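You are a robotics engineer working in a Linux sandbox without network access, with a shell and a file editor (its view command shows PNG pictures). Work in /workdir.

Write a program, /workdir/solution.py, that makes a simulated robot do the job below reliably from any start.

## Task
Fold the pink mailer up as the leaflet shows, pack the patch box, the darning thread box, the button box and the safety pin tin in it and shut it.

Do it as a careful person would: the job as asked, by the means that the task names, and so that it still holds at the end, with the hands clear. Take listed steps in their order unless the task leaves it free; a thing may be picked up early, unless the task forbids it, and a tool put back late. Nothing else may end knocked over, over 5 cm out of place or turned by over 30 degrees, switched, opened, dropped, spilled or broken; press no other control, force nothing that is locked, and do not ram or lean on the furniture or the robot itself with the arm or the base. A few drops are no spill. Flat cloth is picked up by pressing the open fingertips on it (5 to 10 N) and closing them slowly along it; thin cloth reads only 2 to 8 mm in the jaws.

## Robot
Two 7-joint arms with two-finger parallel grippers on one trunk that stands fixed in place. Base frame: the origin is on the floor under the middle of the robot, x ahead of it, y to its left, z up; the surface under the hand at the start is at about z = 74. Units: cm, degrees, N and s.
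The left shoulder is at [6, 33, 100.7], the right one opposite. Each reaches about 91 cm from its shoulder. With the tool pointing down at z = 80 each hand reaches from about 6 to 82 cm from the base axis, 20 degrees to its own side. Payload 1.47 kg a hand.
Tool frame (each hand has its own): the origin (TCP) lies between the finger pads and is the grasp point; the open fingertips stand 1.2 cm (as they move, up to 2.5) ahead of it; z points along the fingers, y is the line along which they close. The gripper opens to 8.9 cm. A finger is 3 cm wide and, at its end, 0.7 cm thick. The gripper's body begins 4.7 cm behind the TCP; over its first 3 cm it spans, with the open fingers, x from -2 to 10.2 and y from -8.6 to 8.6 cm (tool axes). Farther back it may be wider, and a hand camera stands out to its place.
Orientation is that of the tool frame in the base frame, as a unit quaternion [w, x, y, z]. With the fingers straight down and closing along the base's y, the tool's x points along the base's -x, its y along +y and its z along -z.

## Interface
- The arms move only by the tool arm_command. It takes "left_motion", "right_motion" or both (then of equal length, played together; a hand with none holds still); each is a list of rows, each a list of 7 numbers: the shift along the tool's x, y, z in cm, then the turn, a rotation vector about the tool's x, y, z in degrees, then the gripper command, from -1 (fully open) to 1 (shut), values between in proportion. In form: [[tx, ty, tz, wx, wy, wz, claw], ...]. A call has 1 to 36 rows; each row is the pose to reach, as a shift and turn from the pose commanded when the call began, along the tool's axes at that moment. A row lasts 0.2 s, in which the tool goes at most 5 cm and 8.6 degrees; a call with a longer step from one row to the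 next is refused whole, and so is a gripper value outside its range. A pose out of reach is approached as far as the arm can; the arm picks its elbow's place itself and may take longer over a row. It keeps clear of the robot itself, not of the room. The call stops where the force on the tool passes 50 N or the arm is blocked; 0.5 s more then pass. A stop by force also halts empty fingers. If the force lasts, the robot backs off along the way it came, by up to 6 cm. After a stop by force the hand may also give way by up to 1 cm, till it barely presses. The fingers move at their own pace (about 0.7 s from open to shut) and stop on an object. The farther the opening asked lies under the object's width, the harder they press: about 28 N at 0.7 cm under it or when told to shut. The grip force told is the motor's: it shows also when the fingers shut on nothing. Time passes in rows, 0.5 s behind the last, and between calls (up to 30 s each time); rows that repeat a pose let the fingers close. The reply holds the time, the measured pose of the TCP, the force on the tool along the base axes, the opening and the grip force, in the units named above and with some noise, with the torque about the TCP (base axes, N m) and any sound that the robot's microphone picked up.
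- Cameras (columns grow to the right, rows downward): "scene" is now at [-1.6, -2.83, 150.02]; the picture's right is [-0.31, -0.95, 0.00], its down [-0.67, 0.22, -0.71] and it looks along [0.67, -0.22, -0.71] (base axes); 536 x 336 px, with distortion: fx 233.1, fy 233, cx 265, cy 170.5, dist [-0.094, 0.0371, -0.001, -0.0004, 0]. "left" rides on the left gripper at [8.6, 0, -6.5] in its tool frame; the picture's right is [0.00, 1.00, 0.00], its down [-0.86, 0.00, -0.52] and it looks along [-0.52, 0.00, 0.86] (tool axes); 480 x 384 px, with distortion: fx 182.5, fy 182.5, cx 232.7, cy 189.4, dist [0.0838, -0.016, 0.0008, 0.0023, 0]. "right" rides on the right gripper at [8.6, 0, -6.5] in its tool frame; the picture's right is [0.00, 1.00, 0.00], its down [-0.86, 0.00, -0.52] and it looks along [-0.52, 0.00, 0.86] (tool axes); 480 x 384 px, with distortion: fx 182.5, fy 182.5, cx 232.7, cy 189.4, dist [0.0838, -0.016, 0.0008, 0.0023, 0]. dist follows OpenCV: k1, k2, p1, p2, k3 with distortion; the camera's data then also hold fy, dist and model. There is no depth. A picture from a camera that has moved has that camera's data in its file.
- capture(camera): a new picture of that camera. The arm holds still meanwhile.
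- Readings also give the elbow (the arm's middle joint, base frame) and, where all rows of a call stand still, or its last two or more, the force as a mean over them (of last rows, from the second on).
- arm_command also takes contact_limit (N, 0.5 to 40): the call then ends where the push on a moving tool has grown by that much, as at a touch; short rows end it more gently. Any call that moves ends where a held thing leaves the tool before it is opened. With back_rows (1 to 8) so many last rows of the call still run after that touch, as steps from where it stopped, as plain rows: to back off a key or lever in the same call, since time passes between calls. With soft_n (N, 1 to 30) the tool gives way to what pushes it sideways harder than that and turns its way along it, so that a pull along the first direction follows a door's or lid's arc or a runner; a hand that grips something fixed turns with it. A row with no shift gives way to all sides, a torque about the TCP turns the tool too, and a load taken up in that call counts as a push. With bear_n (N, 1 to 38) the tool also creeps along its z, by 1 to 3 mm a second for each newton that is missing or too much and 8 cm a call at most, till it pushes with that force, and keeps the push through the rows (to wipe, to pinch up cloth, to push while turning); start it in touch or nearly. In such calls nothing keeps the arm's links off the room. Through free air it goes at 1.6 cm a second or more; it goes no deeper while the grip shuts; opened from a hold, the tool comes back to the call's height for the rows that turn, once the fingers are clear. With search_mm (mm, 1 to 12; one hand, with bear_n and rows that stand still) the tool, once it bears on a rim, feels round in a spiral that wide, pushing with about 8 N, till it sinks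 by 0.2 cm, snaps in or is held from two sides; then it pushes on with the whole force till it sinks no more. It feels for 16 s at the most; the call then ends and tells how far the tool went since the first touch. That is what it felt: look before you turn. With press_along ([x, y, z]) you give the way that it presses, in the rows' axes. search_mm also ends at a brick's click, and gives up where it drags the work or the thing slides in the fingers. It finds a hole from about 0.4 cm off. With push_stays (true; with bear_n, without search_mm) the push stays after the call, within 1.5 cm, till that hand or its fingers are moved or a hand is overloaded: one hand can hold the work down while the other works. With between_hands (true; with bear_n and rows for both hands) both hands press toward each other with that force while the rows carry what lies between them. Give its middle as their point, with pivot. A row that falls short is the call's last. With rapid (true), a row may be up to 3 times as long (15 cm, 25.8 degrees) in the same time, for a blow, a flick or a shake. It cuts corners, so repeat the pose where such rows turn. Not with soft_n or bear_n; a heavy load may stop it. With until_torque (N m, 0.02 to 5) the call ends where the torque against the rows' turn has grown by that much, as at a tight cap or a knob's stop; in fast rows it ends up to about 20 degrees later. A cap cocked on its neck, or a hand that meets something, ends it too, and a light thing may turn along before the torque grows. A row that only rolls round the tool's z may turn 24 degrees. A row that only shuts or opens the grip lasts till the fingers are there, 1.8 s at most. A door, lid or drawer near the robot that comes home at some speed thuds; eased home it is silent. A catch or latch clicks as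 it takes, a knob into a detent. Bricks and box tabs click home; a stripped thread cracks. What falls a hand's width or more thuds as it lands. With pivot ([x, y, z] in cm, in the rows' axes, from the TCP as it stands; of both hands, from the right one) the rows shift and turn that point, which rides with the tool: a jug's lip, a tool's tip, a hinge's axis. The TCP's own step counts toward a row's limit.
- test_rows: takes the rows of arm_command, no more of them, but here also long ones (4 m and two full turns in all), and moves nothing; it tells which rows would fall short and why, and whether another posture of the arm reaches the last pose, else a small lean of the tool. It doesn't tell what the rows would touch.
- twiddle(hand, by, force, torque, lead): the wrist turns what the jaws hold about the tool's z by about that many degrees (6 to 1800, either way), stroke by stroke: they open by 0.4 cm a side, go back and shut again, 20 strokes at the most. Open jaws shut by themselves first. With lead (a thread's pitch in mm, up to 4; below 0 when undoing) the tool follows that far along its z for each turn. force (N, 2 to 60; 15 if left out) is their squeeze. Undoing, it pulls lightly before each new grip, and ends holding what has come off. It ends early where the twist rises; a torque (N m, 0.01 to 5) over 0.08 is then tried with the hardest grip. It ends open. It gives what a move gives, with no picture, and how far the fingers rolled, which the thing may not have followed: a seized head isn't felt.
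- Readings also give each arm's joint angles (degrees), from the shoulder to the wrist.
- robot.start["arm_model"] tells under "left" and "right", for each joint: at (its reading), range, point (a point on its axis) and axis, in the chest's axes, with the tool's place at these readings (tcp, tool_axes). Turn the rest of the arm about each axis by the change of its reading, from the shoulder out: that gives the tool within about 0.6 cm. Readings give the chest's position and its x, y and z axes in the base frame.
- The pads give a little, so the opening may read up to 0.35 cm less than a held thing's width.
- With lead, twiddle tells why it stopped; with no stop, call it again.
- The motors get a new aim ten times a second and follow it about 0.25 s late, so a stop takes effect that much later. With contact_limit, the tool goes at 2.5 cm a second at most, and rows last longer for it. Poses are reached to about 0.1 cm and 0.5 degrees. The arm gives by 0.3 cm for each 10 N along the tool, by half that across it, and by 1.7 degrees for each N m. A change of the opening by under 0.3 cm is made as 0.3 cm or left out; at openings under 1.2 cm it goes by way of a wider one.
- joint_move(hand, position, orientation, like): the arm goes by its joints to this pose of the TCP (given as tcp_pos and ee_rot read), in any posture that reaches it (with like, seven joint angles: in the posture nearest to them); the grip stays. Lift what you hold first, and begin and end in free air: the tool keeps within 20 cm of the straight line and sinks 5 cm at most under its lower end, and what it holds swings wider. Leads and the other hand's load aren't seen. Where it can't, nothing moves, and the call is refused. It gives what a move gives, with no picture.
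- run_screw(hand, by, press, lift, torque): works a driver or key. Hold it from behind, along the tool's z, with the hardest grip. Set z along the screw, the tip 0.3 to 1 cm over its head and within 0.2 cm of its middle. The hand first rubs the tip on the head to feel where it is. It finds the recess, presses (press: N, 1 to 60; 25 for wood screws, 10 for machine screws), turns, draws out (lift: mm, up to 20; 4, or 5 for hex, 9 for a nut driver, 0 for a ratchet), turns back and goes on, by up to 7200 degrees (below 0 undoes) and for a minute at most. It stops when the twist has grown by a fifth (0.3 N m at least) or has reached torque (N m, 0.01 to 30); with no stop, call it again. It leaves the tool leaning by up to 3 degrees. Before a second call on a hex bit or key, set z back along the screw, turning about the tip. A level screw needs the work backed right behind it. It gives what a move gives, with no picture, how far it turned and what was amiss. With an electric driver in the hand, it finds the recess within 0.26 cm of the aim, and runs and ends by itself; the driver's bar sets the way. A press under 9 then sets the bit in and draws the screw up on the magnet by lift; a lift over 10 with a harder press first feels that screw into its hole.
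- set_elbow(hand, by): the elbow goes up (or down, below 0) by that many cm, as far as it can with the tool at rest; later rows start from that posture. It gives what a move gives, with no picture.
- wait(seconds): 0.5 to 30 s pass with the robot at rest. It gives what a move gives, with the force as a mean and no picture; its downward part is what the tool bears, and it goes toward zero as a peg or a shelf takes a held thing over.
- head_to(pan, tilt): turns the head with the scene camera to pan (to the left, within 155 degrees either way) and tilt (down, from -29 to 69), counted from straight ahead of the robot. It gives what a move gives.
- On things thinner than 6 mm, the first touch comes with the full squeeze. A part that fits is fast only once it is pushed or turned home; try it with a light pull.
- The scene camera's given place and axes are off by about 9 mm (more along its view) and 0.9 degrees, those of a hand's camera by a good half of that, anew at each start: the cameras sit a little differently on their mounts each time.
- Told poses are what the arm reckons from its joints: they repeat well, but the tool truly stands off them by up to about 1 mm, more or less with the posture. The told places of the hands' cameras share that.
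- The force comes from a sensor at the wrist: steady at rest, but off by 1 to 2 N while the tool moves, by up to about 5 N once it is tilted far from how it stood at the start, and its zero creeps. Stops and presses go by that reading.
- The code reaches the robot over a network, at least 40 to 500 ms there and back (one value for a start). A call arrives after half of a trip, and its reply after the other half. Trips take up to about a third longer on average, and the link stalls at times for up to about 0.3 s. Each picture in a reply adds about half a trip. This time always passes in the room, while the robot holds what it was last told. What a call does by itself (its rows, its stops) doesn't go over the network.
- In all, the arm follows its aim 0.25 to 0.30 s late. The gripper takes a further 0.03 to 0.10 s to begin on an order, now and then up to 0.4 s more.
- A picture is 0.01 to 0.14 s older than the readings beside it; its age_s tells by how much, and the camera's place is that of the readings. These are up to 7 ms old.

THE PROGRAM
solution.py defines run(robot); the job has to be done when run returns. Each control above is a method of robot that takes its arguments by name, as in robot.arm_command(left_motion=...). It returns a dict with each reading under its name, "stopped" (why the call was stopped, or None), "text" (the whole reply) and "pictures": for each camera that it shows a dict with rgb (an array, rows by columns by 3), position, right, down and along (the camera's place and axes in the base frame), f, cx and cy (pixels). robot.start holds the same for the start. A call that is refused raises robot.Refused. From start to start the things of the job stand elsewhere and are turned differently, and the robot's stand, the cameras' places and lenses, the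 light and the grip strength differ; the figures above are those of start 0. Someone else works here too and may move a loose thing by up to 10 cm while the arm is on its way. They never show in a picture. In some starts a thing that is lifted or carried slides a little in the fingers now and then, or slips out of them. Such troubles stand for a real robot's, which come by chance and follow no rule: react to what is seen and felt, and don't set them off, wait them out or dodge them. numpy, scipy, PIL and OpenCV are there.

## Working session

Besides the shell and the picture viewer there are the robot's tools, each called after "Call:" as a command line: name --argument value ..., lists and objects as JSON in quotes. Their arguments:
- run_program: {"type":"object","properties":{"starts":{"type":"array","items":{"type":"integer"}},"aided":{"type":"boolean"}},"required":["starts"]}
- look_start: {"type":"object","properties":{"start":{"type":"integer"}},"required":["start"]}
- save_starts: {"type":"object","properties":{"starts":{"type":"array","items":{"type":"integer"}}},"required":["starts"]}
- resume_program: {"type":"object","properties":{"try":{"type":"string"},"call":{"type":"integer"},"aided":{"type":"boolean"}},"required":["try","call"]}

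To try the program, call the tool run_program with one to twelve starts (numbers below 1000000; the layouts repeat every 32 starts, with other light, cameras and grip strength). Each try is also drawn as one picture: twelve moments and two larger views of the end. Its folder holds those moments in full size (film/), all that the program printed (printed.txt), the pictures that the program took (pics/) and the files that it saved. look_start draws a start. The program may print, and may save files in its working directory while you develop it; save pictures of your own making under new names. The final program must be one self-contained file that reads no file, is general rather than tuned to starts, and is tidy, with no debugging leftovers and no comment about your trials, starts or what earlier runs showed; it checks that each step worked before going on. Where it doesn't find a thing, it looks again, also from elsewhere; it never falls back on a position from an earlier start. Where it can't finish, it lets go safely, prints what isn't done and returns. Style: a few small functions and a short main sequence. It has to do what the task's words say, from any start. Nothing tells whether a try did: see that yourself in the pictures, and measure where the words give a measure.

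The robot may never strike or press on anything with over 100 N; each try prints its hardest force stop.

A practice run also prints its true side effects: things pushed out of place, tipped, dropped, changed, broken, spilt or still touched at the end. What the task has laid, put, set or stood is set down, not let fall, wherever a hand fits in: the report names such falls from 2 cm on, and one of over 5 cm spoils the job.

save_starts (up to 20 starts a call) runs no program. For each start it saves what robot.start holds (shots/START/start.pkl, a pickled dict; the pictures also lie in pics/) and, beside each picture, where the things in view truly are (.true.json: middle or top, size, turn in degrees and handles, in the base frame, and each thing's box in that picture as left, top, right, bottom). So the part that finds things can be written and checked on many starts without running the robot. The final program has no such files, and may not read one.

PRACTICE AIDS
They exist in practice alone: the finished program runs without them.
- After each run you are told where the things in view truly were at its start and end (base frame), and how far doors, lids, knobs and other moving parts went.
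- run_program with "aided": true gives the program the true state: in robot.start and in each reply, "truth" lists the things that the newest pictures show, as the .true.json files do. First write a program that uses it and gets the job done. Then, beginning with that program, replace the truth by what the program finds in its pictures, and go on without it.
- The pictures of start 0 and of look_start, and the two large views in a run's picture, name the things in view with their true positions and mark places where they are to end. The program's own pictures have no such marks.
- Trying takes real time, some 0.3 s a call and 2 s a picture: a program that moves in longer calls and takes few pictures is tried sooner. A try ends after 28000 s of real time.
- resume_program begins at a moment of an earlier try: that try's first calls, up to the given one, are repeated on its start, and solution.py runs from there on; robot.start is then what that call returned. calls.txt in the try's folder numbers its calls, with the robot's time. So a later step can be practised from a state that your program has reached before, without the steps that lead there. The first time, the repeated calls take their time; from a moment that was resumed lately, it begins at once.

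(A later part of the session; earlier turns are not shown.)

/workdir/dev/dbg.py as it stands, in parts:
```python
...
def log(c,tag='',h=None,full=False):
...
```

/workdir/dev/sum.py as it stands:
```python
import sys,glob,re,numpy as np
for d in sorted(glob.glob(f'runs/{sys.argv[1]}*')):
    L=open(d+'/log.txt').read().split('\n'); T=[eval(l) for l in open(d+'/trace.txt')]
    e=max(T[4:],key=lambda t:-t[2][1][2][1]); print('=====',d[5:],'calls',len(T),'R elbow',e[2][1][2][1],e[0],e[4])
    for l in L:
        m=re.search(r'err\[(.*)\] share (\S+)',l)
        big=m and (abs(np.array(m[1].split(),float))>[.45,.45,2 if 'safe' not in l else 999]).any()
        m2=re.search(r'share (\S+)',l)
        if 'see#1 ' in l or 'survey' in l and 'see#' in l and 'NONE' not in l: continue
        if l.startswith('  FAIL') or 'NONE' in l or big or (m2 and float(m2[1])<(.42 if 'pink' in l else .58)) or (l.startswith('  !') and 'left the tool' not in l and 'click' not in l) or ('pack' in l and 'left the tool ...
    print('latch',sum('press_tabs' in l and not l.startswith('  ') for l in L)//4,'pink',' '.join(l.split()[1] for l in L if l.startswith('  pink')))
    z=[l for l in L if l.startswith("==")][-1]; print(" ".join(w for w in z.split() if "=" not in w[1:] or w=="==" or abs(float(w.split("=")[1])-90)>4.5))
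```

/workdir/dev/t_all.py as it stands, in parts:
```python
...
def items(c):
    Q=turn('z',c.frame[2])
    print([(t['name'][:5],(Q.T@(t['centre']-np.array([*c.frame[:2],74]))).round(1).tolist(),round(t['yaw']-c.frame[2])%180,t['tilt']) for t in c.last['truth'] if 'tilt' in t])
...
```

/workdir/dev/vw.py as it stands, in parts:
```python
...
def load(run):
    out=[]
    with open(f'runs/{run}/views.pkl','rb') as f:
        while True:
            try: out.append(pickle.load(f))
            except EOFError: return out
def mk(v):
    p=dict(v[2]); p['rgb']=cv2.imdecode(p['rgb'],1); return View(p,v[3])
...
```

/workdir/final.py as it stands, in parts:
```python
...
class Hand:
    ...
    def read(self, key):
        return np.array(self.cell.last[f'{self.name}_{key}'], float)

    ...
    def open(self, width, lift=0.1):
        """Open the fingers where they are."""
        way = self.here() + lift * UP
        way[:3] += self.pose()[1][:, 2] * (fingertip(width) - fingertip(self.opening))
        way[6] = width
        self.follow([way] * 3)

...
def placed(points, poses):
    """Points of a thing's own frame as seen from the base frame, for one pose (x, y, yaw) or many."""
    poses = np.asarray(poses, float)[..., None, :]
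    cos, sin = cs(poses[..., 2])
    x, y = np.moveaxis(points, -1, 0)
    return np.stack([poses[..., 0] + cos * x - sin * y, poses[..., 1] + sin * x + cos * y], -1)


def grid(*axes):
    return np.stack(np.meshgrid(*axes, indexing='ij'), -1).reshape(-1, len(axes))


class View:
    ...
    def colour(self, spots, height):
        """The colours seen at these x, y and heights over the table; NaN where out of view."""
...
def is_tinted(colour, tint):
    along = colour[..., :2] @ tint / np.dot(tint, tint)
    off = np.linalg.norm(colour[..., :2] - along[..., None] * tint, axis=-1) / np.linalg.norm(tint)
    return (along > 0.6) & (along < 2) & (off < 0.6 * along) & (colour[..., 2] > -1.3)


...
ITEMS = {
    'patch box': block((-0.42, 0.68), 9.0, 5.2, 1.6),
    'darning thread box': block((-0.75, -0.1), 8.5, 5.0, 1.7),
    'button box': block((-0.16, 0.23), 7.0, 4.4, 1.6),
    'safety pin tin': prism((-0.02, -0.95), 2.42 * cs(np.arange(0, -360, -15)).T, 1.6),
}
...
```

Call:
run_program --starts '[45,47,53,54,55,56,57,59]' --aided true

```text
start 45: the program ran to its end; ended at 986 s after 436 calls; force stops 0; side effects: none; picture: runs/066_start45/film.png
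truly, at the start (base frame, cm): pink mailer middle [58.9, -7.7, 74.1], turned 137.0 degrees; patch box middle [63.9, 19.6, 74.8], turned -3.0 degrees; pink mailer inside top [58.6, -8.0, 74.3], turned 137.0 degrees; darning thread box middle [50.5, -42.3, 74.8], turned -96.0 degrees; button box middle [48.5, 20.1, 74.8], turned 155.0 degrees; safety pin tin middle [63.5, -40.6, 74.8], turned -173.0 degrees; pink mailer left lid wing middle [54.9, -28.2, 74.1], turned to 0.0 degrees (shut 90.0, open 0.0); pink mailer tuck flap middle [40.9, -27.0, 74.1], turned to -0.0 degrees (shut 90.0, open 0.0); pink mailer lid middle [46.7, -20.8, 74.1], turned to -0.0 degrees (shut 90.0, open 0.0); pink mailer left back ear middle [61.1, -21.9, 74.1], turned to 0.0 degrees (shut 90.0, open 0.0); pink mailer back wall middle [52.8, -14.3, 74.1], turned to -0.0 degrees (shut 90.0, open 0.0); pink mailer right inner wall middle [43.2, 6.9, 74.1], turned to 0.0 degrees (shut 90.0, open 0.0); pink mailer right wall top middle [46.2, 4.1, 74.1], turned to 0.0 degrees (shut 90.0, open 0.0); pink mailer right outer wall middle [49.3, 1.3, 74.1], turned to -0.0 degrees (shut 90.0, open 0.0); pink mailer left outer wall middle [68.6, -16.8, 74.1], turned to -0.0 degrees (shut 90.0, open 0.0); pink mailer right lid wing middle [38.8, -13.1, 74.1], turned to 0.0 degrees (shut 90.0, open 0.0)
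truly, at the end (base frame, cm): pink mailer middle [44.7, -10.5, 74.1], turned -95.0 degrees; pink mailer right wall top middle [43.9, -19.4, 81.9], turned to 89.8 degrees (shut 90.0, open 0.0); pink mailer left wall top middle [45.6, -1.5, 81.9], turned to 86.6 degrees (shut 90.0, open 0.0); pink mailer right front ear middle [41.0, -19.2, 77.9], turned to 89.5 degrees (shut 90.0, open 0.0); pink mailer right outer wall middle [43.9, -19.8, 78.0], turned to 89.7 degrees (shut 90.0, open 0.0); pink mailer left outer wall middle [45.6, -1.1, 78.0], turned to 89.7 degrees (shut 90.0, open 0.0); pink mailer right lid wing middle [44.3, -18.5, 78.8], turned to 92.8 degrees (shut 90.0, open 0.0); pink mailer left lid wing middle [45.8, -2.5, 78.8], turned to 92.9 degrees (shut 90.0, open 0.0); pink mailer right inner wall middle [43.9, -19.1, 78.1], turned to 89.6 degrees (shut 90.0, open 0.0); pink mailer left inner wall middle [45.6, -1.9, 78.1], turned to 92.9 degrees (shut 90.0, open 0.0); pink mailer lid middle [44.8, -10.5, 81.6], turned to 91.5 degrees (shut 90.0, open 0.0); pink mailer front wall middle [39.6, -10.0, 78.0], turned to 89.3 degrees (shut 90.0, open 0.0); pink mailer tuck flap middle [39.9, -10.0, 77.9], turned to 88.2 degrees (shut 90.0, open 0.0); pink mailer back wall middle [49.8, -10.9, 78.0], turned to 91.0 degrees (shut 90.0, open 0.0)
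truly, parts that move: pink mailer left lid wing turns from 90 (shut) to 0 (open) degrees: 0 at the start, 0 to 161.2 on the way, 92.9 at the end; pink mailer tuck flap turns from 90 (shut) to 0 (open) degrees: -0 at the start, -1.7 to 125.1 on the way, 88.2 at the end; pink mailer lid turns from 90 (shut) to 0 (open) degrees: -0 at the start, -0.4 to 91.5 on the way, 91.5 at the end; pink mailer left back ear turns from 90 (shut) to 0 (open) degrees: 0 at the start, -71.1 to 146.8 on the way, 89.5 at the end; pink mailer back wall turns from 90 (shut) to 0 (open) degrees: -0 at the start, -0 to 160.4 on the way, 91 at the end; pink mailer right inner wall turns from 90 (shut) to 0 (open) degrees: 0 at the start, 0 to 101 on the way, 89.6 at the end; pink mailer right wall top turns from 90 (shut) to 0 (open) degrees: 0 at the start, -0.9 to 97.9 on the way, 89.8 at the end; pink mailer right outer wall turns from 90 (shut) to 0 (open) degrees: -0 at the start, -0 to 90.3 on the way, 89.7 at the end
The mailer is folded, packed and shut.

start 47: the program ran to its end; ended at 914 s after 401 calls; force stops 0; side effects: none; picture: runs/066_start47/film.png
truly, at the start (base frame, cm): pink mailer middle [56.7, 1.1, 74.1], turned -61.0 degrees; patch box middle [69.6, 31.5, 74.8], turned 116.0 degrees; pink mailer inside top [57.1, 1.3, 74.3], turned -61.0 degrees; darning thread box middle [53.6, -37.4, 74.8], turned -97.0 degrees; button box middle [58.5, 25.1, 74.8], turned 58.0 degrees; safety pin tin middle [69.1, -41.7, 74.8], turned 70.0 degrees; pink mailer left wall top middle [48.4, 16.3, 74.1], turned to 0.0 degrees (shut 90.0, open 0.0); pink mailer left front ear middle [43.5, 6.7, 74.1], turned to -0.0 degrees (shut 90.0, open 0.0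); pink mailer left outer wall middle [50.4, 12.7, 74.1], turned to -0.0 degrees (shut 90.0, open 0.0); pink mailer left inner wall middle [46.4, 19.9, 74.1], turned to 0.0 degrees (shut 90.0, open 0.0); pink mailer left back ear middle [59.1, 15.2, 74.1], turned to 0.0 degrees (shut 90.0, open 0.0); pink mailer front wall middle [48.8, -3.2, 74.1], turned to -0.0 degrees (shut 90.0, open 0.0); pink mailer right inner wall middle [67.0, -17.8, 74.1], turned to 0.0 degrees (shut 90.0, open 0.0); pink mailer right front ear middle [54.3, -13.1, 74.1], turned to -0.0 degrees (shut 90.0, open 0.0); pink mailer right wall top middle [65.0, -14.2, 74.1], turned to 0.0 degrees (shut 90.0, open 0.0); pink mailer back wall middle [64.6, 5.4, 74.1], turned to -0.0 degrees (shut 90.0, open 0.0)
truly, at the end (base frame, cm): pink mailer right wall top middle [51.3, -14.1, 81.9], turned to 87.5 degrees (shut 90.0, open 0.0); pink mailer left wall top middle [51.6, 4.0, 81.9], turned to 86.3 degrees (shut 90.0, open 0.0); pink mailer left front ear middle [48.7, 4.0, 77.9], turned to 89.5 degrees (shut 90.0, open 0.0); pink mailer right outer wall middle [51.3, -14.4, 78.0], turned to 89.7 degrees (shut 90.0, open 0.0); pink mailer right lid wing middle [51.6, -13.2, 78.8], turned to 90.5 degrees (shut 90.0, open 0.0); pink mailer right inner wall middle [51.3, -13.7, 78.1], turned to 92.0 degrees (shut 90.0, open 0.0); pink mailer left outer wall middle [51.6, 4.3, 78.0], turned to 89.7 degrees (shut 90.0, open 0.0); pink mailer left lid wing middle [51.8, 2.9, 78.8], turned to 94.3 degrees (shut 90.0, open 0.0); pink mailer left inner wall middle [51.6, 3.6, 78.1], turned to 93.2 degrees (shut 90.0, open 0.0); pink mailer lid middle [51.5, -5.0, 81.6], turned to 91.5 degrees (shut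 90.0, open 0.0); pink mailer front wall middle [46.3, -5.0, 78.0], turned to 89.3 degrees (shut 90.0, open 0.0); pink mailer tuck flap middle [46.6, -5.0, 77.9], turned to 88.2 degrees (shut 90.0, open 0.0); pink mailer back wall middle [56.5, -5.1, 78.0], turned to 90.9 degrees (shut 90.0, open 0.0)
truly, parts that move: pink mailer left wall top turns from 90 (shut) to 0 (open) degrees: 0 at the start, 0 to 96.6 on the way, 86.3 at the end; pink mailer left front ear turns from 90 (shut) to 0 (open) degrees: -0 at the start, -27.8 to 149 on the way, 89.5 at the end; pink mailer left outer wall turns from 90 (shut) to 0 (open) degrees: -0 at the start, -0 to 90.3 on the way, 89.7 at the end; pink mailer left inner wall turns from 90 (shut) to 0 (open) degrees: 0 at the start, 0 to 109.2 on the way, 93.2 at the end; pink mailer left back ear turns from 90 (shut) to 0 (open) degrees: 0 at the start, -69.9 to 145.5 on the way, 89.5 at the end; pink mailer front wall turns from 90 (shut) to 0 (open) degrees: -0 at the start, -0.5 to 148.6 on the way, 89.3 at the end; pink mailer right inner wall turns from 90 (shut) to 0 (open) degrees: 0 at the start, 0 to 110 on the way, 92 at the end; pink mailer right front ear turns from 90 (shut) to 0 (open) degrees: -0 at the start, -27.8 to 148.8 on the way, 89.5 at the end
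The mailer is folded, packed and shut.

start 53: the program ran to its end; ended at 824 s after 385 calls; force stops 0; side effects: none; picture: runs/066_start53/film.png
truly, at the start (base frame, cm): pink mailer middle [51.8, -10.0, 74.1], turned -90.0 degrees; patch box middle [63.7, 21.0, 74.8], turned 4.0 degrees; pink mailer inside top [52.2, -10.0, 74.3], turned -90.0 degrees; darning thread box middle [50.2, -44.9, 74.8], turned -98.0 degrees; button box middle [45.7, 22.4, 74.8], turned 156.0 degrees; safety pin tin middle [60.5, -39.3, 74.8], turned 83.0 degrees; pink mailer right inner wall middle [51.8, -31.5, 74.1], turned to 0.0 degrees (shut 90.0, open 0.0); pink mailer right wall top middle [51.8, -27.4, 74.1], turned to 0.0 degrees (shut 90.0, open 0.0); pink mailer right outer wall middle [51.8, -23.2, 74.1], turned to -0.0 degrees (shut 90.0, open 0.0); pink mailer right front ear middle [43.0, -21.3, 74.1], turned to -0.0 degrees (shut 90.0, open 0.0); pink mailer left inner wall middle [51.8, 11.5, 74.1], turned to 0.0 degrees (shut 90.0, open 0.0); pink mailer left wall top middle [51.8, 7.4, 74.1], turned to 0.0 degrees (shut 90.0, open 0.0); pink mailer left outer wall middle [51.8, 3.2, 74.1], turned to -0.0 degrees (shut 90.0, open 0.0); pink mailer right back ear middle [60.7, -21.3, 74.1], turned to 0.0 degrees (shut 90.0, open 0.0); pink mailer left front ear middle [42.9, 1.3, 74.1], turned to -0.0 degrees (shut 90.0, open 0.0); pink mailer left back ear middle [60.6, 1.3, 74.1], turned to 0.0 degrees (shut 90.0, open 0.0)
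truly, at the end (base frame, cm): pink mailer right wall top middle [46.2, -18.0, 81.9], turned to 89.7 degrees (shut 90.0, open 0.0); pink mailer left wall top middle [47.1, 0.0, 81.9], turned to 88.6 degrees (shut 90.0, open 0.0); pink mailer right front ear middle [43.3, -17.9, 77.9], turned to 89.5 degrees (shut 90.0, open 0.0); pink mailer right outer wall middle [46.2, -18.4, 78.0], turned to 89.7 degrees (shut 90.0, open 0.0); pink mailer right lid wing middle [46.5, -17.2, 78.8], turned to 91.5 degrees (shut 90.0, open 0.0); pink mailer right inner wall middle [46.2, -17.7, 78.1], turned to 89.7 degrees (shut 90.0, open 0.0); pink mailer left outer wall middle [47.1, 0.3, 78.0], turned to 89.7 degrees (shut 90.0, open 0.0); pink mailer left lid wing middle [47.4, -0.9, 78.8], turned to 91.1 degrees (shut 90.0, open 0.0); pink mailer left inner wall middle [47.1, -0.4, 78.1], turned to 90.8 degrees (shut 90.0, open 0.0); pink mailer lid middle [46.7, -9.0, 81.6], turned to 91.5 degrees (shut 90.0, open 0.0); pink mailer front wall middle [41.5, -8.8, 78.0], turned to 89.3 degrees (shut 90.0, open 0.0); pink mailer tuck flap middle [41.8, -8.8, 77.9], turned to 88.2 degrees (shut 90.0, open 0.0); pink mailer back wall middle [51.7, -9.3, 78.0], turned to 91.0 degrees (shut 90.0, open 0.0)
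truly, parts that move: pink mailer right inner wall turns from 90 (shut) to 0 (open) degrees: 0 at the start, 0 to 110 on the way, 89.7 at the end; pink mailer right wall top turns from 90 (shut) to 0 (open) degrees: 0 at the start, -0.9 to 97.8 on the way, 89.7 at the end; pink mailer right outer wall turns from 90 (shut) to 0 (open) degrees: -0 at the start, -0 to 90.3 on the way, 89.7 at the end; pink mailer right front ear turns from 90 (shut) to 0 (open) degrees: -0 at the start, -27.4 to 150.3 on the way, 89.5 at the end; pink mailer left inner wall turns from 90 (shut) to 0 (open) degrees: 0 at the start, 0 to 110.3 on the way, 90.8 at the end; pink mailer left wall top turns from 90 (shut) to 0 (open) degrees: 0 at the start, 0 to 97.7 on the way, 88.6 at the end; pink mailer left outer wall turns from 90 (shut) to 0 (open) degrees: -0 at the start, -0 to 90.3 on the way, 89.7 at the end; pink mailer right back ear turns from 90 (shut) to 0 (open) degrees: 0 at the start, -69.5 to 144.1 on the way, 89.5 at the end
The mailer is folded, packed and shut.

start 54: the program ran to its end; ended at 912 s after 438 calls; force stops 0; side effects: none; picture: runs/066_start54/film.png
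truly, at the start (base frame, cm): pink mailer middle [51.8, -5.0, 74.1], turned -90.0 degrees; patch box middle [64.2, 24.2, 74.8], turned 174.0 degrees; pink mailer inside top [52.2, -5.0, 74.3], turned -90.0 degrees; darning thread box middle [46.0, -41.1, 74.8], turned 8.0 degrees; button box middle [53.5, 26.6, 74.8], turned 51.0 degrees; safety pin tin middle [62.4, -41.4, 74.8], turned 85.0 degrees; pink mailer left inner wall middle [51.8, 16.5, 74.1], turned to 0.0 degrees (shut 90.0, open 0.0); pink mailer left wall top middle [51.8, 12.4, 74.1], turned to 0.0 degrees (shut 90.0, open 0.0); pink mailer left front ear middle [42.9, 6.3, 74.1], turned to -0.0 degrees (shut 90.0, open 0.0); pink mailer left outer wall middle [51.8, 8.2, 74.1], turned to -0.0 degrees (shut 90.0, open 0.0); pink mailer left back ear middle [60.6, 6.3, 74.1], turned to 0.0 degrees (shut 90.0, open 0.0); pink mailer front wall middle [42.8, -5.0, 74.1], turned to -0.0 degrees (shut 90.0, open 0.0); pink mailer right front ear middle [43.0, -16.3, 74.1], turned to -0.0 degrees (shut 90.0, open 0.0); pink mailer right inner wall middle [51.8, -26.5, 74.1], turned to 0.0 degrees (shut 90.0, open 0.0); pink mailer right wall top middle [51.8, -22.4, 74.1], turned to 0.0 degrees (shut 90.0, open 0.0); pink mailer right outer wall middle [51.8, -18.2, 74.1], turned to -0.0 degrees (shut 90.0, open 0.0)
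truly, at the end (base frame, cm): pink mailer right wall top middle [46.9, -19.3, 81.9], turned to 88.2 degrees (shut 90.0, open 0.0); pink mailer left wall top middle [47.5, -1.3, 81.9], turned to 85.8 degrees (shut 90.0, open 0.0); pink mailer right outer wall middle [46.9, -19.6, 78.0], turned to 89.7 degrees (shut 90.0, open 0.0); pink mailer right lid wing middle [47.2, -18.4, 78.8], turned to 92.7 degrees (shut 90.0, open 0.0); pink mailer right inner wall middle [46.9, -18.9, 78.1], turned to 91.3 degrees (shut 90.0, open 0.0); pink mailer left outer wall middle [47.5, -0.9, 78.0], turned to 89.7 degrees (shut 90.0, open 0.0); pink mailer left lid wing middle [47.7, -2.2, 78.8], turned to 91.6 degrees (shut 90.0, open 0.0); pink mailer left inner wall middle [47.4, -1.7, 78.1], turned to 93.7 degrees (shut 90.0, open 0.0); pink mailer lid middle [47.2, -10.3, 81.6], turned to 91.5 degrees (shut 90.0, open 0.0); pink mailer front wall middle [42.0, -10.1, 78.0], turned to 89.3 degrees (shut 90.0, open 0.0); pink mailer tuck flap middle [42.3, -10.1, 77.9], turned to 88.2 degrees (shut 90.0, open 0.0); pink mailer back wall middle [52.2, -10.5, 78.0], turned to 91.0 degrees (shut 90.0, open 0.0)
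truly, parts that move: pink mailer left inner wall turns from 90 (shut) to 0 (open) degrees: 0 at the start, 0 to 110.6 on the way, 93.7 at the end; pink mailer left wall top turns from 90 (shut) to 0 (open) degrees: 0 at the start, 0 to 93.5 on the way, 85.8 at the end; pink mailer left front ear turns from 90 (shut) to 0 (open) degrees: -0 at the start, -24.2 to 148 on the way, 89.5 at the end; pink mailer left outer wall turns from 90 (shut) to 0 (open) degrees: -0 at the start, -0 to 90.3 on the way, 89.7 at the end; pink mailer left back ear turns from 90 (shut) to 0 (open) degrees: 0 at the start, -70.1 to 146.2 on the way, 89.5 at the end; pink mailer front wall turns from 90 (shut) to 0 (open) degrees: -0 at the start, -0.1 to 147.1 on the way, 89.3 at the end; pink mailer right front ear turns from 90 (shut) to 0 (open) degrees: -0 at the start, -24.2 to 150.7 on the way, 89.5 at the end; pink mailer right inner wall turns from 90 (shut) to 0 (open) degrees: 0 at the start, 0 to 109.8 on the way, 91.3 at the end
Trouble trying to pack the darning thread box: it slipped out of the fingers.
Trouble trying to pack the darning thread box: it slipped out of the fingers.
Trouble trying to pack the button box: it is not where it was.
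The mailer is folded, packed and shut.

start 55: the program ran to its end; ended at 893 s after 390 calls; force stops 0; side effects: none; picture: runs/066_start55/film.png
truly, at the start (base frame, cm): pink mailer middle [56.7, 0.3, 74.1], turned -87.0 degrees; patch box middle [66.5, 31.0, 74.8], turned -105.0 degrees; pink mailer inside top [57.1, 0.3, 74.3], turned -87.0 degrees; darning thread box middle [51.4, -31.1, 74.8], turned 80.0 degrees; button box middle [54.3, 37.2, 74.8], turned -113.0 degrees; safety pin tin middle [65.7, -32.3, 74.8], turned 137.0 degrees; pink mailer right front ear middle [48.5, -11.4, 74.1], turned to -0.0 degrees (shut 90.0, open 0.0); pink mailer left inner wall middle [55.6, 21.7, 74.1], turned to 0.0 degrees (shut 90.0, open 0.0); pink mailer right inner wall middle [57.8, -21.2, 74.1], turned to 0.0 degrees (shut 90.0, open 0.0); pink mailer right wall top middle [57.6, -17.1, 74.1], turned to 0.0 degrees (shut 90.0, open 0.0); pink mailer left wall top middle [55.8, 17.6, 74.1], turned to 0.0 degrees (shut 90.0, open 0.0); pink mailer right outer wall middle [57.4, -12.9, 74.1], turned to -0.0 degrees (shut 90.0, open 0.0); pink mailer left front ear middle [47.3, 11.1, 74.1], turned to -0.0 degrees (shut 90.0, open 0.0); pink mailer left outer wall middle [56.0, 13.5, 74.1], turned to -0.0 degrees (shut 90.0, open 0.0); pink mailer front wall middle [47.8, -0.2, 74.1], turned to -0.0 degrees (shut 90.0, open 0.0); pink mailer left back ear middle [65.0, 12.0, 74.1], turned to 0.0 degrees (shut 90.0, open 0.0)
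truly, at the end (base frame, cm): pink mailer right wall top middle [50.3, -10.0, 81.9], turned to 87.9 degrees (shut 90.0, open 0.0); pink mailer left wall top middle [50.7, 8.0, 81.9], turned to 85.6 degrees (shut 90.0, open 0.0); pink mailer right outer wall middle [50.3, -10.3, 78.0], turned to 89.7 degrees (shut 90.0, open 0.0); pink mailer right lid wing middle [50.6, -9.0, 78.8], turned to 93.6 degrees (shut 90.0, open 0.0); pink mailer right inner wall middle [50.3, -9.6, 78.1], turned to 91.6 degrees (shut 90.0, open 0.0); pink mailer left outer wall middle [50.7, 8.4, 78.0], turned to 89.7 degrees (shut 90.0, open 0.0); pink mailer left lid wing middle [51.0, 7.1, 78.8], turned to 91.9 degrees (shut 90.0, open 0.0); pink mailer left inner wall middle [50.7, 7.6, 78.1], turned to 93.8 degrees (shut 90.0, open 0.0); pink mailer lid middle [50.6, -1.0, 81.7], turned to 91.4 degrees (shut 90.0, open 0.0); pink mailer front wall middle [45.3, -0.9, 78.0], turned to 89.3 degrees (shut 90.0, open 0.0); pink mailer tuck flap middle [45.6, -0.9, 78.0], turned to 88.2 degrees (shut 90.0, open 0.0); pink mailer back wall middle [55.6, -1.1, 78.0], turned to 90.8 degrees (shut 90.0, open 0.0)
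truly, parts that move: pink mailer right front ear turns from 90 (shut) to 0 (open) degrees: -0 at the start, -27.8 to 150.2 on the way, 89.5 at the end; pink mailer left inner wall turns from 90 (shut) to 0 (open) degrees: 0 at the start, 0 to 109.8 on the way, 93.8 at the end; pink mailer right inner wall turns from 90 (shut) to 0 (open) degrees: 0 at the start, 0 to 108.7 on the way, 91.6 at the end; pink mailer right wall top turns from 90 (shut) to 0 (open) degrees: 0 at the start, -0.9 to 98.6 on the way, 87.9 at the end; pink mailer left wall top turns from 90 (shut) to 0 (open) degrees: 0 at the start, 0 to 93.9 on the way, 85.6 at the end; pink mailer right outer wall turns from 90 (shut) to 0 (open) degrees: -0 at the start, -0 to 90.3 on the way, 89.7 at the end; pink mailer left front ear turns from 90 (shut) to 0 (open) degrees: -0 at the start, -27.8 to 150.9 on the way, 89.5 at the end; pink mailer left outer wall turns from 90 (shut) to 0 (open) degrees: -0 at the start, -0 to 90.3 on the way, 89.7 at the end
The mailer is folded, packed and shut.

start 56: the program ran to its end; ended at 792 s after 385 calls; force stops 0; side effects: none; picture: runs/066_start56/film.png
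truly, at the start (base frame, cm): pink mailer middle [56.7, 3.4, 74.1], turned -94.0 degrees; patch box middle [63.5, 36.1, 74.8], turned 177.0 degrees; pink mailer inside top [57.1, 3.4, 74.3], turned -94.0 degrees; darning thread box middle [55.3, -27.3, 74.8], turned -162.0 degrees; button box middle [54.0, 40.5, 74.8], turned 90.0 degrees; safety pin tin middle [62.5, -35.1, 74.8], turned 89.0 degrees; pink mailer left front ear middle [48.6, 15.3, 74.1], turned to -0.0 degrees (shut 90.0, open 0.0); pink mailer left outer wall middle [57.5, 16.6, 74.1], turned to -0.0 degrees (shut 90.0, open 0.0); pink mailer front wall middle [47.8, 4.0, 74.1], turned to -0.0 degrees (shut 90.0, open 0.0); pink mailer left wall top middle [57.8, 20.8, 74.1], turned to 0.0 degrees (shut 90.0, open 0.0); pink mailer left inner wall middle [58.1, 24.9, 74.1], turned to 0.0 degrees (shut 90.0, open 0.0); pink mailer right front ear middle [47.2, -7.3, 74.1], turned to -0.0 degrees (shut 90.0, open 0.0); pink mailer right inner wall middle [55.4, -18.0, 74.1], turned to 0.0 degrees (shut 90.0, open 0.0); pink mailer right wall top middle [55.6, -13.9, 74.1], turned to 0.0 degrees (shut 90.0, open 0.0); pink mailer right outer wall middle [55.9, -9.7, 74.1], turned to -0.0 degrees (shut 90.0, open 0.0); pink mailer left back ear middle [66.3, 14.1, 74.1], turned to 0.0 degrees (shut 90.0, open 0.0)
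truly, at the end (base frame, cm): pink mailer right wall top middle [49.7, -5.3, 81.9], turned to 87.7 degrees (shut 90.0, open 0.0); pink mailer left wall top middle [50.1, 12.7, 81.9], turned to 87.7 degrees (shut 90.0, open 0.0); pink mailer right outer wall middle [49.7, -5.6, 78.0], turned to 89.7 degrees (shut 90.0, open 0.0); pink mailer right lid wing middle [50.0, -4.4, 78.8], turned to 91.8 degrees (shut 90.0, open 0.0); pink mailer left outer wall middle [50.2, 13.1, 78.0], turned to 89.7 degrees (shut 90.0, open 0.0); pink mailer left lid wing middle [50.4, 11.9, 78.8], turned to 90.5 degrees (shut 90.0, open 0.0); pink mailer left inner wall middle [50.1, 12.4, 78.1], turned to 91.8 degrees (shut 90.0, open 0.0); pink mailer lid middle [50.0, 3.7, 81.6], turned to 91.5 degrees (shut 90.0, open 0.0); pink mailer front wall middle [44.7, 3.8, 78.0], turned to 89.3 degrees (shut 90.0, open 0.0); pink mailer tuck flap middle [45.0, 3.8, 77.9], turned to 88.2 degrees (shut 90.0, open 0.0); pink mailer back wall middle [55.0, 3.6, 78.0], turned to 91.0 degrees (shut 90.0, open 0.0)
truly, parts that move: pink mailer left front ear turns from 90 (shut) to 0 (open) degrees: -0 at the start, -24 to 148.7 on the way, 89.5 at the end; pink mailer left outer wall turns from 90 (shut) to 0 (open) degrees: -0 at the start, -0 to 90.3 on the way, 89.7 at the end; pink mailer front wall turns from 90 (shut) to 0 (open) degrees: -0 at the start, -0 to 146.9 on the way, 89.3 at the end; pink mailer left wall top turns from 90 (shut) to 0 (open) degrees: 0 at the start, 0 to 97.5 on the way, 87.7 at the end; pink mailer left inner wall turns from 90 (shut) to 0 (open) degrees: 0 at the start, 0 to 110.1 on the way, 91.8 at the end; pink mailer right front ear turns from 90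 (shut) to 0 (open) degrees: -0 at the start, -24 to 152.6 on the way, 89.5 at the end; pink mailer right inner wall turns from 90 (shut) to 0 (open) degrees: 0 at the start, 0 to 110.2 on the way, 91.7 at the end; pink mailer right wall top turns from 90 (shut) to 0 (open) degrees: 0 at the start, -1 to 98 on the way, 87.7 at the end
The mailer is folded, packed and shut.

start 57: the program ran to its end; ended at 888 s after 386 calls; force stops 0; side effects: none; picture: runs/066_start57/film.png
truly, at the start (base frame, cm): pink mailer middle [51.9, -1.5, 74.1], turned -96.0 degrees; patch box middle [64.3, 32.6, 74.8], turned -61.0 degrees; pink mailer inside top [52.3, -1.6, 74.3], turned -96.0 degrees; darning thread box middle [49.6, -42.2, 74.8], turned 109.0 degrees; button box middle [45.9, 31.7, 74.8], turned -27.0 degrees; safety pin tin middle [63.3, -34.3, 74.8], turned 54.0 degrees; pink mailer right inner wall middle [49.6, -22.9, 74.1], turned to 0.0 degrees (shut 90.0, open 0.0); pink mailer right wall top middle [50.0, -18.8, 74.1], turned to 0.0 degrees (shut 90.0, open 0.0); pink mailer right front ear middle [41.9, -11.8, 74.1], turned to -0.0 degrees (shut 90.0, open 0.0); pink mailer right outer wall middle [50.5, -14.7, 74.1], turned to -0.0 degrees (shut 90.0, open 0.0); pink mailer left front ear middle [44.3, 10.6, 74.1], turned to -0.0 degrees (shut 90.0, open 0.0); pink mailer left wall top middle [53.7, 15.7, 74.1], turned to 0.0 degrees (shut 90.0, open 0.0); pink mailer left inner wall middle [54.2, 19.8, 74.1], turned to 0.0 degrees (shut 90.0, open 0.0); pink mailer left outer wall middle [53.3, 11.6, 74.1], turned to -0.0 degrees (shut 90.0, open 0.0); pink mailer right back ear middle [59.5, -13.7, 74.1], turned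 to 0.0 degrees (shut 90.0, open 0.0); pink mailer front wall middle [43.0, -0.6, 74.1], turned to -0.0 degrees (shut 90.0, open 0.0)
truly, at the end (base frame, cm): pink mailer right wall top middle [46.6, -11.9, 81.9], turned to 88.2 degrees (shut 90.0, open 0.0); pink mailer left wall top middle [47.6, 6.1, 81.9], turned to 89.8 degrees (shut 90.0, open 0.0); pink mailer right outer wall middle [46.6, -12.2, 78.0], turned to 89.7 degrees (shut 90.0, open 0.0); pink mailer right lid wing middle [46.9, -10.9, 78.8], turned to 92.8 degrees (shut 90.0, open 0.0); pink mailer right inner wall middle [46.6, -11.5, 78.1], turned to 91.3 degrees (shut 90.0, open 0.0); pink mailer left outer wall middle [47.6, 6.5, 78.0], turned to 89.7 degrees (shut 90.0, open 0.0); pink mailer left lid wing middle [47.8, 5.1, 78.8], turned to 93.7 degrees (shut 90.0, open 0.0); pink mailer left inner wall middle [47.6, 5.8, 78.1], turned to 89.7 degrees (shut 90.0, open 0.0); pink mailer lid middle [47.1, -2.9, 81.6], turned to 91.5 degrees (shut 90.0, open 0.0); pink mailer front wall middle [41.9, -2.6, 78.0], turned to 89.3 degrees (shut 90.0, open 0.0); pink mailer tuck flap middle [42.2, -2.6, 77.9], turned to 88.2 degrees (shut 90.0, open 0.0); pink mailer back wall middle [52.2, -3.1, 78.0], turned to 91.0 degrees (shut 90.0, open 0.0)
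truly, parts that move: pink mailer right inner wall turns from 90 (shut) to 0 (open) degrees: 0 at the start, 0 to 109.6 on the way, 91.3 at the end; pink mailer right wall top turns from 90 (shut) to 0 (open) degrees: 0 at the start, -0.9 to 98 on the way, 88.2 at the end; pink mailer right front ear turns from 90 (shut) to 0 (open) degrees: -0 at the start, -27.8 to 151.4 on the way, 89.5 at the end; pink mailer right outer wall turns from 90 (shut) to 0 (open) degrees: -0 at the start, -0 to 90.3 on the way, 89.7 at the end; pink mailer left front ear turns from 90 (shut) to 0 (open) degrees: -0 at the start, -27.8 to 151.2 on the way, 89.5 at the end; pink mailer left wall top turns from 90 (shut) to 0 (open) degrees: 0 at the start, 0 to 97.9 on the way, 89.8 at the end; pink mailer left inner wall turns from 90 (shut) to 0 (open) degrees: 0 at the start, 0 to 108.7 on the way, 89.7 at the end; pink mailer left outer wall turns from 90 (shut) to 0 (open) degrees: -0 at the start, -0 to 90.3 on the way, 89.7 at the end
The mailer is folded, packed and shut.

start 59: the program ran to its end; ended at 799 s after 379 calls; force stops 0; side effects: none; picture: runs/066_start59/film.png
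truly, at the start (base frame, cm): pink mailer middle [46.8, 3.8, 74.1], turned -90.0 degrees; patch box middle [58.0, 34.4, 74.8], turned 161.0 degrees; pink mailer inside top [47.2, 3.8, 74.3], turned -90.0 degrees; darning thread box middle [42.9, -34.8, 74.8], turned -91.0 degrees; button box middle [46.3, 38.0, 74.8], turned -65.0 degrees; safety pin tin middle [56.5, -33.1, 74.8], turned -173.0 degrees; pink mailer right wall top middle [46.8, -13.6, 74.1], turned to 0.0 degrees (shut 90.0, open 0.0); pink mailer right outer wall middle [46.8, -9.4, 74.1], turned to -0.0 degrees (shut 90.0, open 0.0); pink mailer right inner wall middle [46.9, -17.7, 74.1], turned to 0.0 degrees (shut 90.0, open 0.0); pink mailer right front ear middle [38.0, -7.5, 74.1], turned to -0.0 degrees (shut 90.0, open 0.0); pink mailer right back ear middle [55.7, -7.5, 74.1], turned to 0.0 degrees (shut 90.0, open 0.0); pink mailer left wall top middle [46.8, 21.2, 74.1], turned to 0.0 degrees (shut 90.0, open 0.0); pink mailer front wall middle [37.8, 3.8, 74.1], turned to -0.0 degrees (shut 90.0, open 0.0); pink mailer left inner wall middle [46.8, 25.2, 74.1], turned to 0.0 degrees (shut 90.0, open 0.0); pink mailer left front ear middle [37.9, 15.0, 74.1], turned to -0.0 degrees (shut 90.0, open 0.0); pink mailer left outer wall middle [46.8, 17.0, 74.1], turned to -0.0 degrees (shut 90.0, open 0.0)
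truly, at the end (base frame, cm): pink mailer right wall top middle [46.4, -8.1, 81.9], turned to 89.0 degrees (shut 90.0, open 0.0); pink mailer left wall top middle [47.6, 9.9, 81.9], turned to 87.5 degrees (shut 90.0, open 0.0); pink mailer right outer wall middle [46.4, -8.4, 78.0], turned to 89.7 degrees (shut 90.0, open 0.0); pink mailer right lid wing middle [46.8, -7.2, 78.8], turned to 91.9 degrees (shut 90.0, open 0.0); pink mailer left outer wall middle [47.6, 10.3, 78.0], turned to 89.7 degrees (shut 90.0, open 0.0); pink mailer left lid wing middle [47.8, 9.0, 78.8], turned to 90.8 degrees (shut 90.0, open 0.0); pink mailer left inner wall middle [47.5, 9.5, 78.1], turned to 92.0 degrees (shut 90.0, open 0.0); pink mailer lid middle [47.0, 0.9, 81.6], turned to 91.5 degrees (shut 90.0, open 0.0); pink mailer front wall middle [41.8, 1.3, 78.0], turned to 89.3 degrees (shut 90.0, open 0.0); pink mailer tuck flap middle [42.1, 1.2, 77.9], turned to 88.2 degrees (shut 90.0, open 0.0); pink mailer back wall middle [52.1, 0.6, 78.0], turned to 91.0 degrees (shut 90.0, open 0.0)
truly, parts that move: pink mailer right wall top turns from 90 (shut) to 0 (open) degrees: 0 at the start, -0.9 to 98 on the way, 89 at the end; pink mailer right outer wall turns from 90 (shut) to 0 (open) degrees: -0 at the start, -0 to 90.3 on the way, 89.7 at the end; pink mailer right inner wall turns from 90 (shut) to 0 (open) degrees: 0 at the start, 0 to 109.8 on the way, 90.4 at the end; pink mailer right front ear turns from 90 (shut) to 0 (open) degrees: -0 at the start, -26.9 to 147.3 on the way, 89.5 at the end; pink mailer right back ear turns from 90 (shut) to 0 (open) degrees: 0 at the start, -68.8 to 147.5 on the way, 89.5 at the end; pink mailer left wall top turns from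 90 (shut) to 0 (open) degrees: 0 at the start, 0 to 95.7 on the way, 87.5 at the end; pink mailer front wall turns from 90 (shut) to 0 (open) degrees: -0 at the start, -0 to 148 on the way, 89.3 at the end; pink mailer left inner wall turns from 90 (shut) to 0 (open) degrees: 0 at the start, 0 to 109.2 on the way, 92 at the end
The mailer is folded, packed and shut.
```

```bash
cd /workdir; python3 dev/sum.py 066 | cut -c1-140 | head -50; sed -n '/>> .*pack the darning/,/== .*pack the button/p' runs/066_start54/log.txt | grep -v "park<\|locate<" | cut -c1-150; python3 - <<'EOF'
import pickle
exec(open('/workdir/dev/vw.py').read().split("if __name__")[0])
for r in ('066_start54','066_start55'):
  V=load(r)
  last={}
  for v in V:
    for t in v[5] or []:
        if t['name'] in ITEMS: last[t['name']]=(v[0],t['centre'],t['yaw'],t.get('tilt'))
  print(r,last)
EOF
```

```text
===== 066_start45 calls 436 R elbow -37.5 21 survey<lay_square
latch 2 pink 1.00 0.00 0.00 0.00 0.00 0.00 0.00 0.00 0.00 0.00 0.00 0.00
== 436 shut the lid True
===== 066_start47 calls 401 R elbow -38.79 159 fold_ear<fold_ears
latch 2 pink 1.00 0.00 0.00 0.00 0.00 0.00 0.00 0.00 0.00 0.00 0.00 0.00
== 401 shut the lid True
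===== 066_start53 calls 385 R elbow -38.31 323 park<locate
latch 2 pink 1.00 0.00 0.00 0.00 0.00 0.00 0.00 0.00 0.00 0.00 0.00 0.00
== 385 shut the lid True
===== 066_start54 calls 438 R elbow -38.1 186 pinch_front<fold_side
  !253 pack stopped in row 8 (right hand): the held thing left the tool
  FAIL#254 it slipped out of the fingers
  !272 pack heard: thud | stopped in row 7 (right hand): the held thing left the tool
  FAIL#273 it slipped out of the fingers
  see#310 butt NONE pick_up<pack
  FAIL#310 it is not where it was
latch 2 pink 1.00 0.00 0.00 0.00 0.00 0.00 0.00 0.00 0.00 0.00 0.00 0.00
== 438 shut the lid True
===== 066_start55 calls 390 R elbow -36.21 216 park<locate
latch 2 pink 1.00 0.00 0.00 0.00 0.00 0.00 0.00 0.00 0.00 0.00 0.00 0.00
== 390 shut the lid True
===== 066_start56 calls 385 R elbow -35.29 21 survey<lay_square
latch 2 pink 1.00 0.00 0.00 0.00 0.00 0.00 0.00 0.00 0.00 0.00 0.00 0.00
== 385 shut the lid True
===== 066_start57 calls 386 R elbow -36.81 152 park<locate
latch 2 pink 1.00 0.00 0.00 0.00 0.00 0.00 0.00 0.00 0.00 0.00 0.00 0.00
== 386 shut the lid True
===== 066_start59 calls 379 R elbow -35.71 101 park<locate
  see#59 pink [46.9  0.8 -5.1] err[ 0.12  0.07 -0.08] share 0.36 locate<look
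latch 2 pink 1.00 0.00 0.00 0.00 0.00 0.00 0.00 0.00 0.00 0.00 0.00 0.00
== 379 shut the lid True
>> 239 pack the darning thread box | frame=[47.41, -10.19, -1.54] mounts=[[0.1, -0.16, -0.27, -0.61, 0.01, -0.25], [0.35, 0.04, -0.75, -0.4, 0.04, -0.
#240 find_item<pack R[  8. -30.  22.] F[ 0.2 -0.6  0.3] 
  see#241 darn [ 46.2 -41.1   8.4] err[ 0.19 -0.05  0.4 ] share 0.76 find_item<pack
#243 pick_up<pack R[ -0.4 -31.   14. ] F[ 0.  -0.6  0.5] 
  see#244 darn [ 46.2 -41.1   8.4] err[0.23 0.03 0.4 ] share 0.77 pick_up<pack
#245 pick_up<pack R[ -0.4 -30.9   8. ] F[ 0.2 -0.6  0.5] 
  see#246 darn [ 46.3 -41.1   9. ] err[ 0.26 -0.    1.  ] share 0.76 pick_up<pack
#247 pick_up<pack R[ -0.2 -30.9   3.5] F[ 0.  -0.7  0.3] 
  see#248 darn [ 46.3 -41.1   7.8] err[ 0.31 -0.04 -0.25] share 0.70 pick_up<pack
#249 pick_up<pack R[ -0.3 -31.    2.6] F[ 0.1 -0.5  0.7] 
#250 pick_up<pack R[ -0.3 -31.    0.6] F[ 0.1 -0.7  0.5] 
#251 pick_up<pack R[ -0.2 -30.9   0.5] F[ 0.1 -0.6  0.3] w4.91  held[0.2 0.  0.5] yaw0 tilt0 t543.3
#252 pack R[ -0.3 -30.9  10.5] F[-0.2 -0.8 -0.1] w4.91  held[ 0.3 -0.   0.5] yaw1 tilt0 t545.1
#253 pack R[ -3.3 -26.5  10.7] F[ 0.  -0.7  0.2] 
  !253 pack stopped in row 8 (right hand): the held thing left the tool
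#254 pack R[ -7. -21.  11.] F[ 0.1 -0.9  0.2] 
  FAIL#254 it slipped out of the fingers
#255 rise<let_go R[ -7. -21.  19.] F[ 0.  -0.9  0.1] 
#259 find_item<pack R[  8.  -29.9  22. ] F[-0.1 -0.7  0.1] 
  see#260 darn [ 44.  -37.9  47.5] err[ 0.15 -0.08  0.5 ] share 0.77 find_item<pack
#262 pick_up<pack R[ -2.6 -27.8  14. ] F[ 0.  -0.4  0.2] 
  see#263 darn [ 44.  -37.8  47.5] err[0.23 0.01 0.5 ] share 0.84 pick_up<pack
#264 pick_up<pack R[ -2.7 -27.7   8. ] F[ 0.  -0.6  0.5] 
  see#265 darn [ 44.1 -37.8  47.5] err[0.26 0.01 0.5 ] share 0.85 pick_up<pack
#266 pick_up<pack R[ -2.6 -27.7   3.5] F[ 0.  -0.6  0.3] 
  see#267 darn [ 44.1 -37.7  46.9] err[ 0.26  0.06 -0.1 ] share 0.80 pick_up<pack
#268 pick_up<pack R[ -2.6 -27.6   2.6] F[ 0.  -0.6  0.5] 
#269 pick_up<pack R[ -2.6 -27.6   0.5] F[-0.2 -0.7  0.1] 
#270 pick_up<pack R[ -2.6 -27.7   0.5] F[ 0.1 -0.6 -0.2] w4.91  held[ 0.2 -0.   0.5] yaw0 tilt0 t572.5
#271 pack R[ -2.6 -27.7  10.6] F[ 0.1 -0.7 -0.1] w4.91  held[ 0.2 -0.   0.4] yaw0 tilt0 t574.3
#272 pack R[ -5.1 -24.   10.8] F[ 0.1 -0.7  0. ] 
  !272 pack heard: thud | stopped in row 7 (right hand): the held thing left the tool
#273 pack R[ -7. -21.  11.] F[-0.1 -0.8  0.2] 
  FAIL#273 it slipped out of the fingers
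#274 rise<let_go R[ -7. -21.  19.] F[-0.2 -1.   0.3] 
#278 find_item<pack R[  7.9 -30.   22.1] F[-0.5 -0.4  0.7] 
  see#279 darn [ 42.7 -35.8  76.7] err[ 0.12 -0.15 -0.3 ] share 0.69 find_item<pack
#281 pick_up<pack R[ -3.9 -25.6  14. ] F[ 0.1 -0.7  0.7] 
  see#282 darn [ 42.7 -35.7  76.7] err[ 0.11 -0.12 -0.3 ] share 0.82 pick_up<pack
#283 pick_up<pack R[ -4.1 -25.7   8.1] F[ 0.1 -0.8  0.5] 
  see#284 darn [ 42.7 -35.7  76.7] err[ 0.06 -0.13 -0.3 ] share 0.80 pick_up<pack
#285 pick_up<pack R[ -4.1 -25.7   3.5] F[ 0.1 -0.7  0.5] 
  see#286 darn [ 42.7 -35.7  76.8] err[ 0.05 -0.13 -0.2 ] share 0.72 pick_up<pack
#287 pick_up<pack R[ -4.  -25.7   2.6] F[ 0.3 -0.8  0.5] 
#288 pick_up<pack R[ -4.  -25.7   0.5] F[ 0.1 -0.8  0.7] 
#289 pick_up<pack R[ -4.  -25.6   0.6] F[ 0.  -0.9  0. ] w4.91  held[ 0.1 -0.   0.4] yaw0 tilt0 t603.7
#290 pack R[ -4.1 -25.7  10.5] F[ 0.3 -0.8  0.1] w4.91  held[ 0.1 -0.   0.5] yaw0 tilt0 t605.4
#291 pack R[ -6.9 -21.   11. ] F[ 0.  -0.9 -0.1] w4.91  held[ 0.1 -0.1  0.4] yaw1 tilt10 t612.5
#292 pack R[-3. -5. 11.] F[ 0. -1.  0.] w4.91  held[ 0.1 -0.   0.5] yaw-0 tilt1 t615.1
#293 pack R[ 0.3  0.  10.5] F[ 0.  -0.8 -0.1] w4.91  held[ 0.1 -0.1  0.5] yaw-0 tilt1 t616.6
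#294 set_down<pack R[ 0.3 -0.1  3.5] F[-0.1 -0.6  0. ] w4.91  held[ 0.2 -0.   0.5] yaw-0 tilt0 t620.5
#295 set_down<pack R[0.3 0.  2.3] F[-0.2 -0.8  1.1] w4.91  held[ 0.1 -0.   0.5] yaw-0 tilt1 t622.4
#296 open<set_down R[ 0.3 -0.   2.6] F[ 0.1 -0.8  0.4] 
#297 rise<pack R[ 0.3 -0.  11.5] F[ 0.1 -0.8  0.2] 
#298 pack R[ -7.9 -20.1  16.1] F[ 0.3 -0.6  0.2] 
== 301 pack the darning thread box True LWt=87 LbE=90 LfE=90 LiW=92 LoW=90 RWt=89 RbE=90 RfE=90 RiW=90 RoW=90 bW=89 fW=90
>> 301 pack the button box | frame=[47.42, -10.16, -1.56] mounts=[[0.1, -0.16, -0.27, -0.61, 0.01, -0.25], [0.35, 0.04, -0.75, -0.4, 0.04, -0.84]]
#302 find_item<pack L[ 8. 30. 22.] F[-0.8 -0.   0. ] 
  see#303 butt [53.5 26.5 51. ] err[-0.02 -0.07  0.  ] share 0.76 find_item<pack
#305 pick_up<pack L[ 5.1 36.8 14. ] F[-1.2 -0.  -0.3] 
  see#306 butt [53.5 26.6 51. ] err[ 0.01 -0.02  0.  ] share 0.88 pick_up<pack
#307 pick_up<pack L[ 5.  36.9  8. ] F[-1.1 -0.  -0.3] 
  see#308 butt [53.4 26.6 50.8] err[-0.08 -0.05 -0.25] share 0.89 pick_up<pack
#309 pick_up<pack L[ 5.  36.8  3.5] F[-1.   0.1  0.1] 
  see#310 butt NONE pick_up<pack
  FAIL#310 it is not where it was
#311 rise<let_go L[ 5.  36.9 19. ] F[-1.3  0.2 -0.2] 
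#315 find_item<pack L[ 8.  30.1 22. ] F[-0.9 -0.3 -0.2] 
  see#316 butt [51.1 34.9 66.5] err[-0.09 -0.12  0.5 ] share 0.72 find_item<pack
#318 pick_up<pack L[ 2.6 45.2 14.1] F[-0.8 -0.1 -0.1] 
  see#319 butt [51.1 34.9 66.6] err[-0.06 -0.07  0.6 ] share 0.86 pick_up<pack
#320 pick_up<pack L[ 2.5 45.2  7.9] F[-0.8  0.1  0. ] 
  see#321 butt [51.1 34.9 66.5] err[-0.06 -0.1   0.5 ] share 0.88 pick_up<pack
#322 pick_up<pack L[ 2.6 45.   3.5] F[-1.  -0.1  0. ] 
  see#323 butt [51.1 34.9 66.5] err[-0.07 -0.14  0.5 ] share 0.82 pick_up<pack
#324 pick_up<pack L[ 2.5 45.2  2.6] F[-0.6  0.3 -0.3] 
#325 pick_up<pack L[ 2.5 45.2  0.6] F[-0.6 -0.   0. ] 
#326 pick_up<pack L[ 2.5 45.1  0.5] F[-1.   0.1 -0.1] w4.39  held[0.2 0.  0.5] yaw0 tilt0 t667.6
#327 pack L[ 2.5 45.2 10.6] F[-1.  -0.2 -0.5] w4.39  held[ 0.1 -0.   0.4] yaw1 tilt1 t669.6
#328 pack L[-7.1 21.  11.1] F[-0.8 -0.2 -0.2] w4.39  held[0.2 0.  0.5] yaw-1 tilt9 t672.7
#329 pack L[-2.9  5.  11. ] F[-0.7 -0.  -0.2] w4.39  held[0.2 0.  0.4] yaw0 tilt0 t675.2
#330 pack L[ 0.4  0.1 10.4] F[-1.2  0.1 -0.2] w4.39  held[0.2 0.  0.5] yaw-0 tilt0 t676.7
#331 set_down<pack L[0.3 0.  5.2] F[-1.  -0.  -0.2] w4.39  held[ 0.2 -0.   0.5] yaw-0 tilt0 t679.9
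#332 set_down<pack L[ 0.4 -0.   3.9] F[-0.9 -0.3  0.7] w4.39  held[0.2 0.  0.5] yaw-0 tilt0 t682.0
#333 open<set_down L[ 0.3 -0.   4.2] F[-0.7 -0.2  0.1] 
#334 rise<pack L[ 0.2  0.1 11.5] F[-1.  -0.2  0.1] 
#335 pack L[-7.9 19.9 16. ] F[-0.9 -0.1  0. ] 
== 338 pack the button box True LWt=87 LbE=90 LfE=90 LiW=92 LoW=90 RWt=89 RbE=90 RfE=90 RiW=90 RoW=90 bW=89 fW=90
066_start54 {'patch box': (438, [47.6, -10.2, 75.1], -2.0, 0), 'darning thread box': (438, [47.7, -10.3, 76.7], -2.0, 0), 'button box': (438, [47.8, -10.3, 78.4], -2.0, 0), 'safety pin tin': (438, [47.9, -10.2, 80.0], 174.0, 0)}
066_start55 {'patch box': (390, [50.7, -0.8, 75.1], 179.0, 0), 'darning thread box': (390, [51.0, -0.8, 76.7], 179.0, 0), 'button box': (390, [50.8, -0.9, 78.4], 179.0, 0), 'safety pin tin': (390, [51.3, -0.8, 80.0], -134.0, 0)}
```

```bash
cd /workdir; cat > tmp/ib.py <<'EOF'
import sys,time; __name__='m'
exec(open('dev/vw.py').read())
np.set_printoptions(precision=2,suppress=True,linewidth=200)
R={}; ims=[]
for d in [d for r in sys.argv[1:] for d in sorted(glob.glob(f'runs/{r}*'))]:
    V={v[0]:v for v in load(d[5:])}
    for n,what in re.findall(r'== (\d+) (?:pack the |fold and latch the )(\w+) .*True',open(d+'/log.txt').read()):
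        if what=='left': continue
        k=next((i for i,x in enumerate(ITEMS) if x.startswith(what)),-1); vs=[V[int(n)-1],V[int(n)]]; W=[mk(v) for v in vs]
        P=placed(grid(np.arange(-4.5,4.6,.3),np.arange(-8,8.1,.3)),vs[0][4])
        for j,it in enumerate(ITEMS.values()):
            if j>=k: R.setdefault((j,j==k),[]).append(round(float(max(is_tinted(w.colour(P,3),it.tint).mean() for w in W)),3))
        if len(ims)<8 and k>=0 and d[-1] in '45': ims.append(np.hstack([w.picture['rgb'][:200,a:a+240,::-1] for w,a in zip(W,(20,200))]))
for k,v in sorted(R.items()): print(k,np.sort(v)[:6] if k[1] else np.sort(v)[-6:])
cv2.imwrite('tmp/m.png',np.vstack([np.hstack(ims[i:i+2]) for i in range(0,8,2)]))
EOF
python3 tmp/ib.py 064 065 066
```

```text
(0, False) [0. 0. 0. 0. 0. 0.]
(0, True) [0.24 0.25 0.25 0.26 0.26 0.26]
(1, False) [0. 0. 0. 0. 0. 0.]
(1, True) [0.19 0.19 0.2  0.2  0.2  0.2 ]
(2, False) [0.1  0.1  0.1  0.11 0.11 0.11]
(2, True) [0.24 0.25 0.25 0.25 0.25 0.25]
(3, False) [0.01 0.01 0.01 0.01 0.01 0.01]
(3, True) [0.16 0.16 0.16 0.16 0.16 0.16]
```

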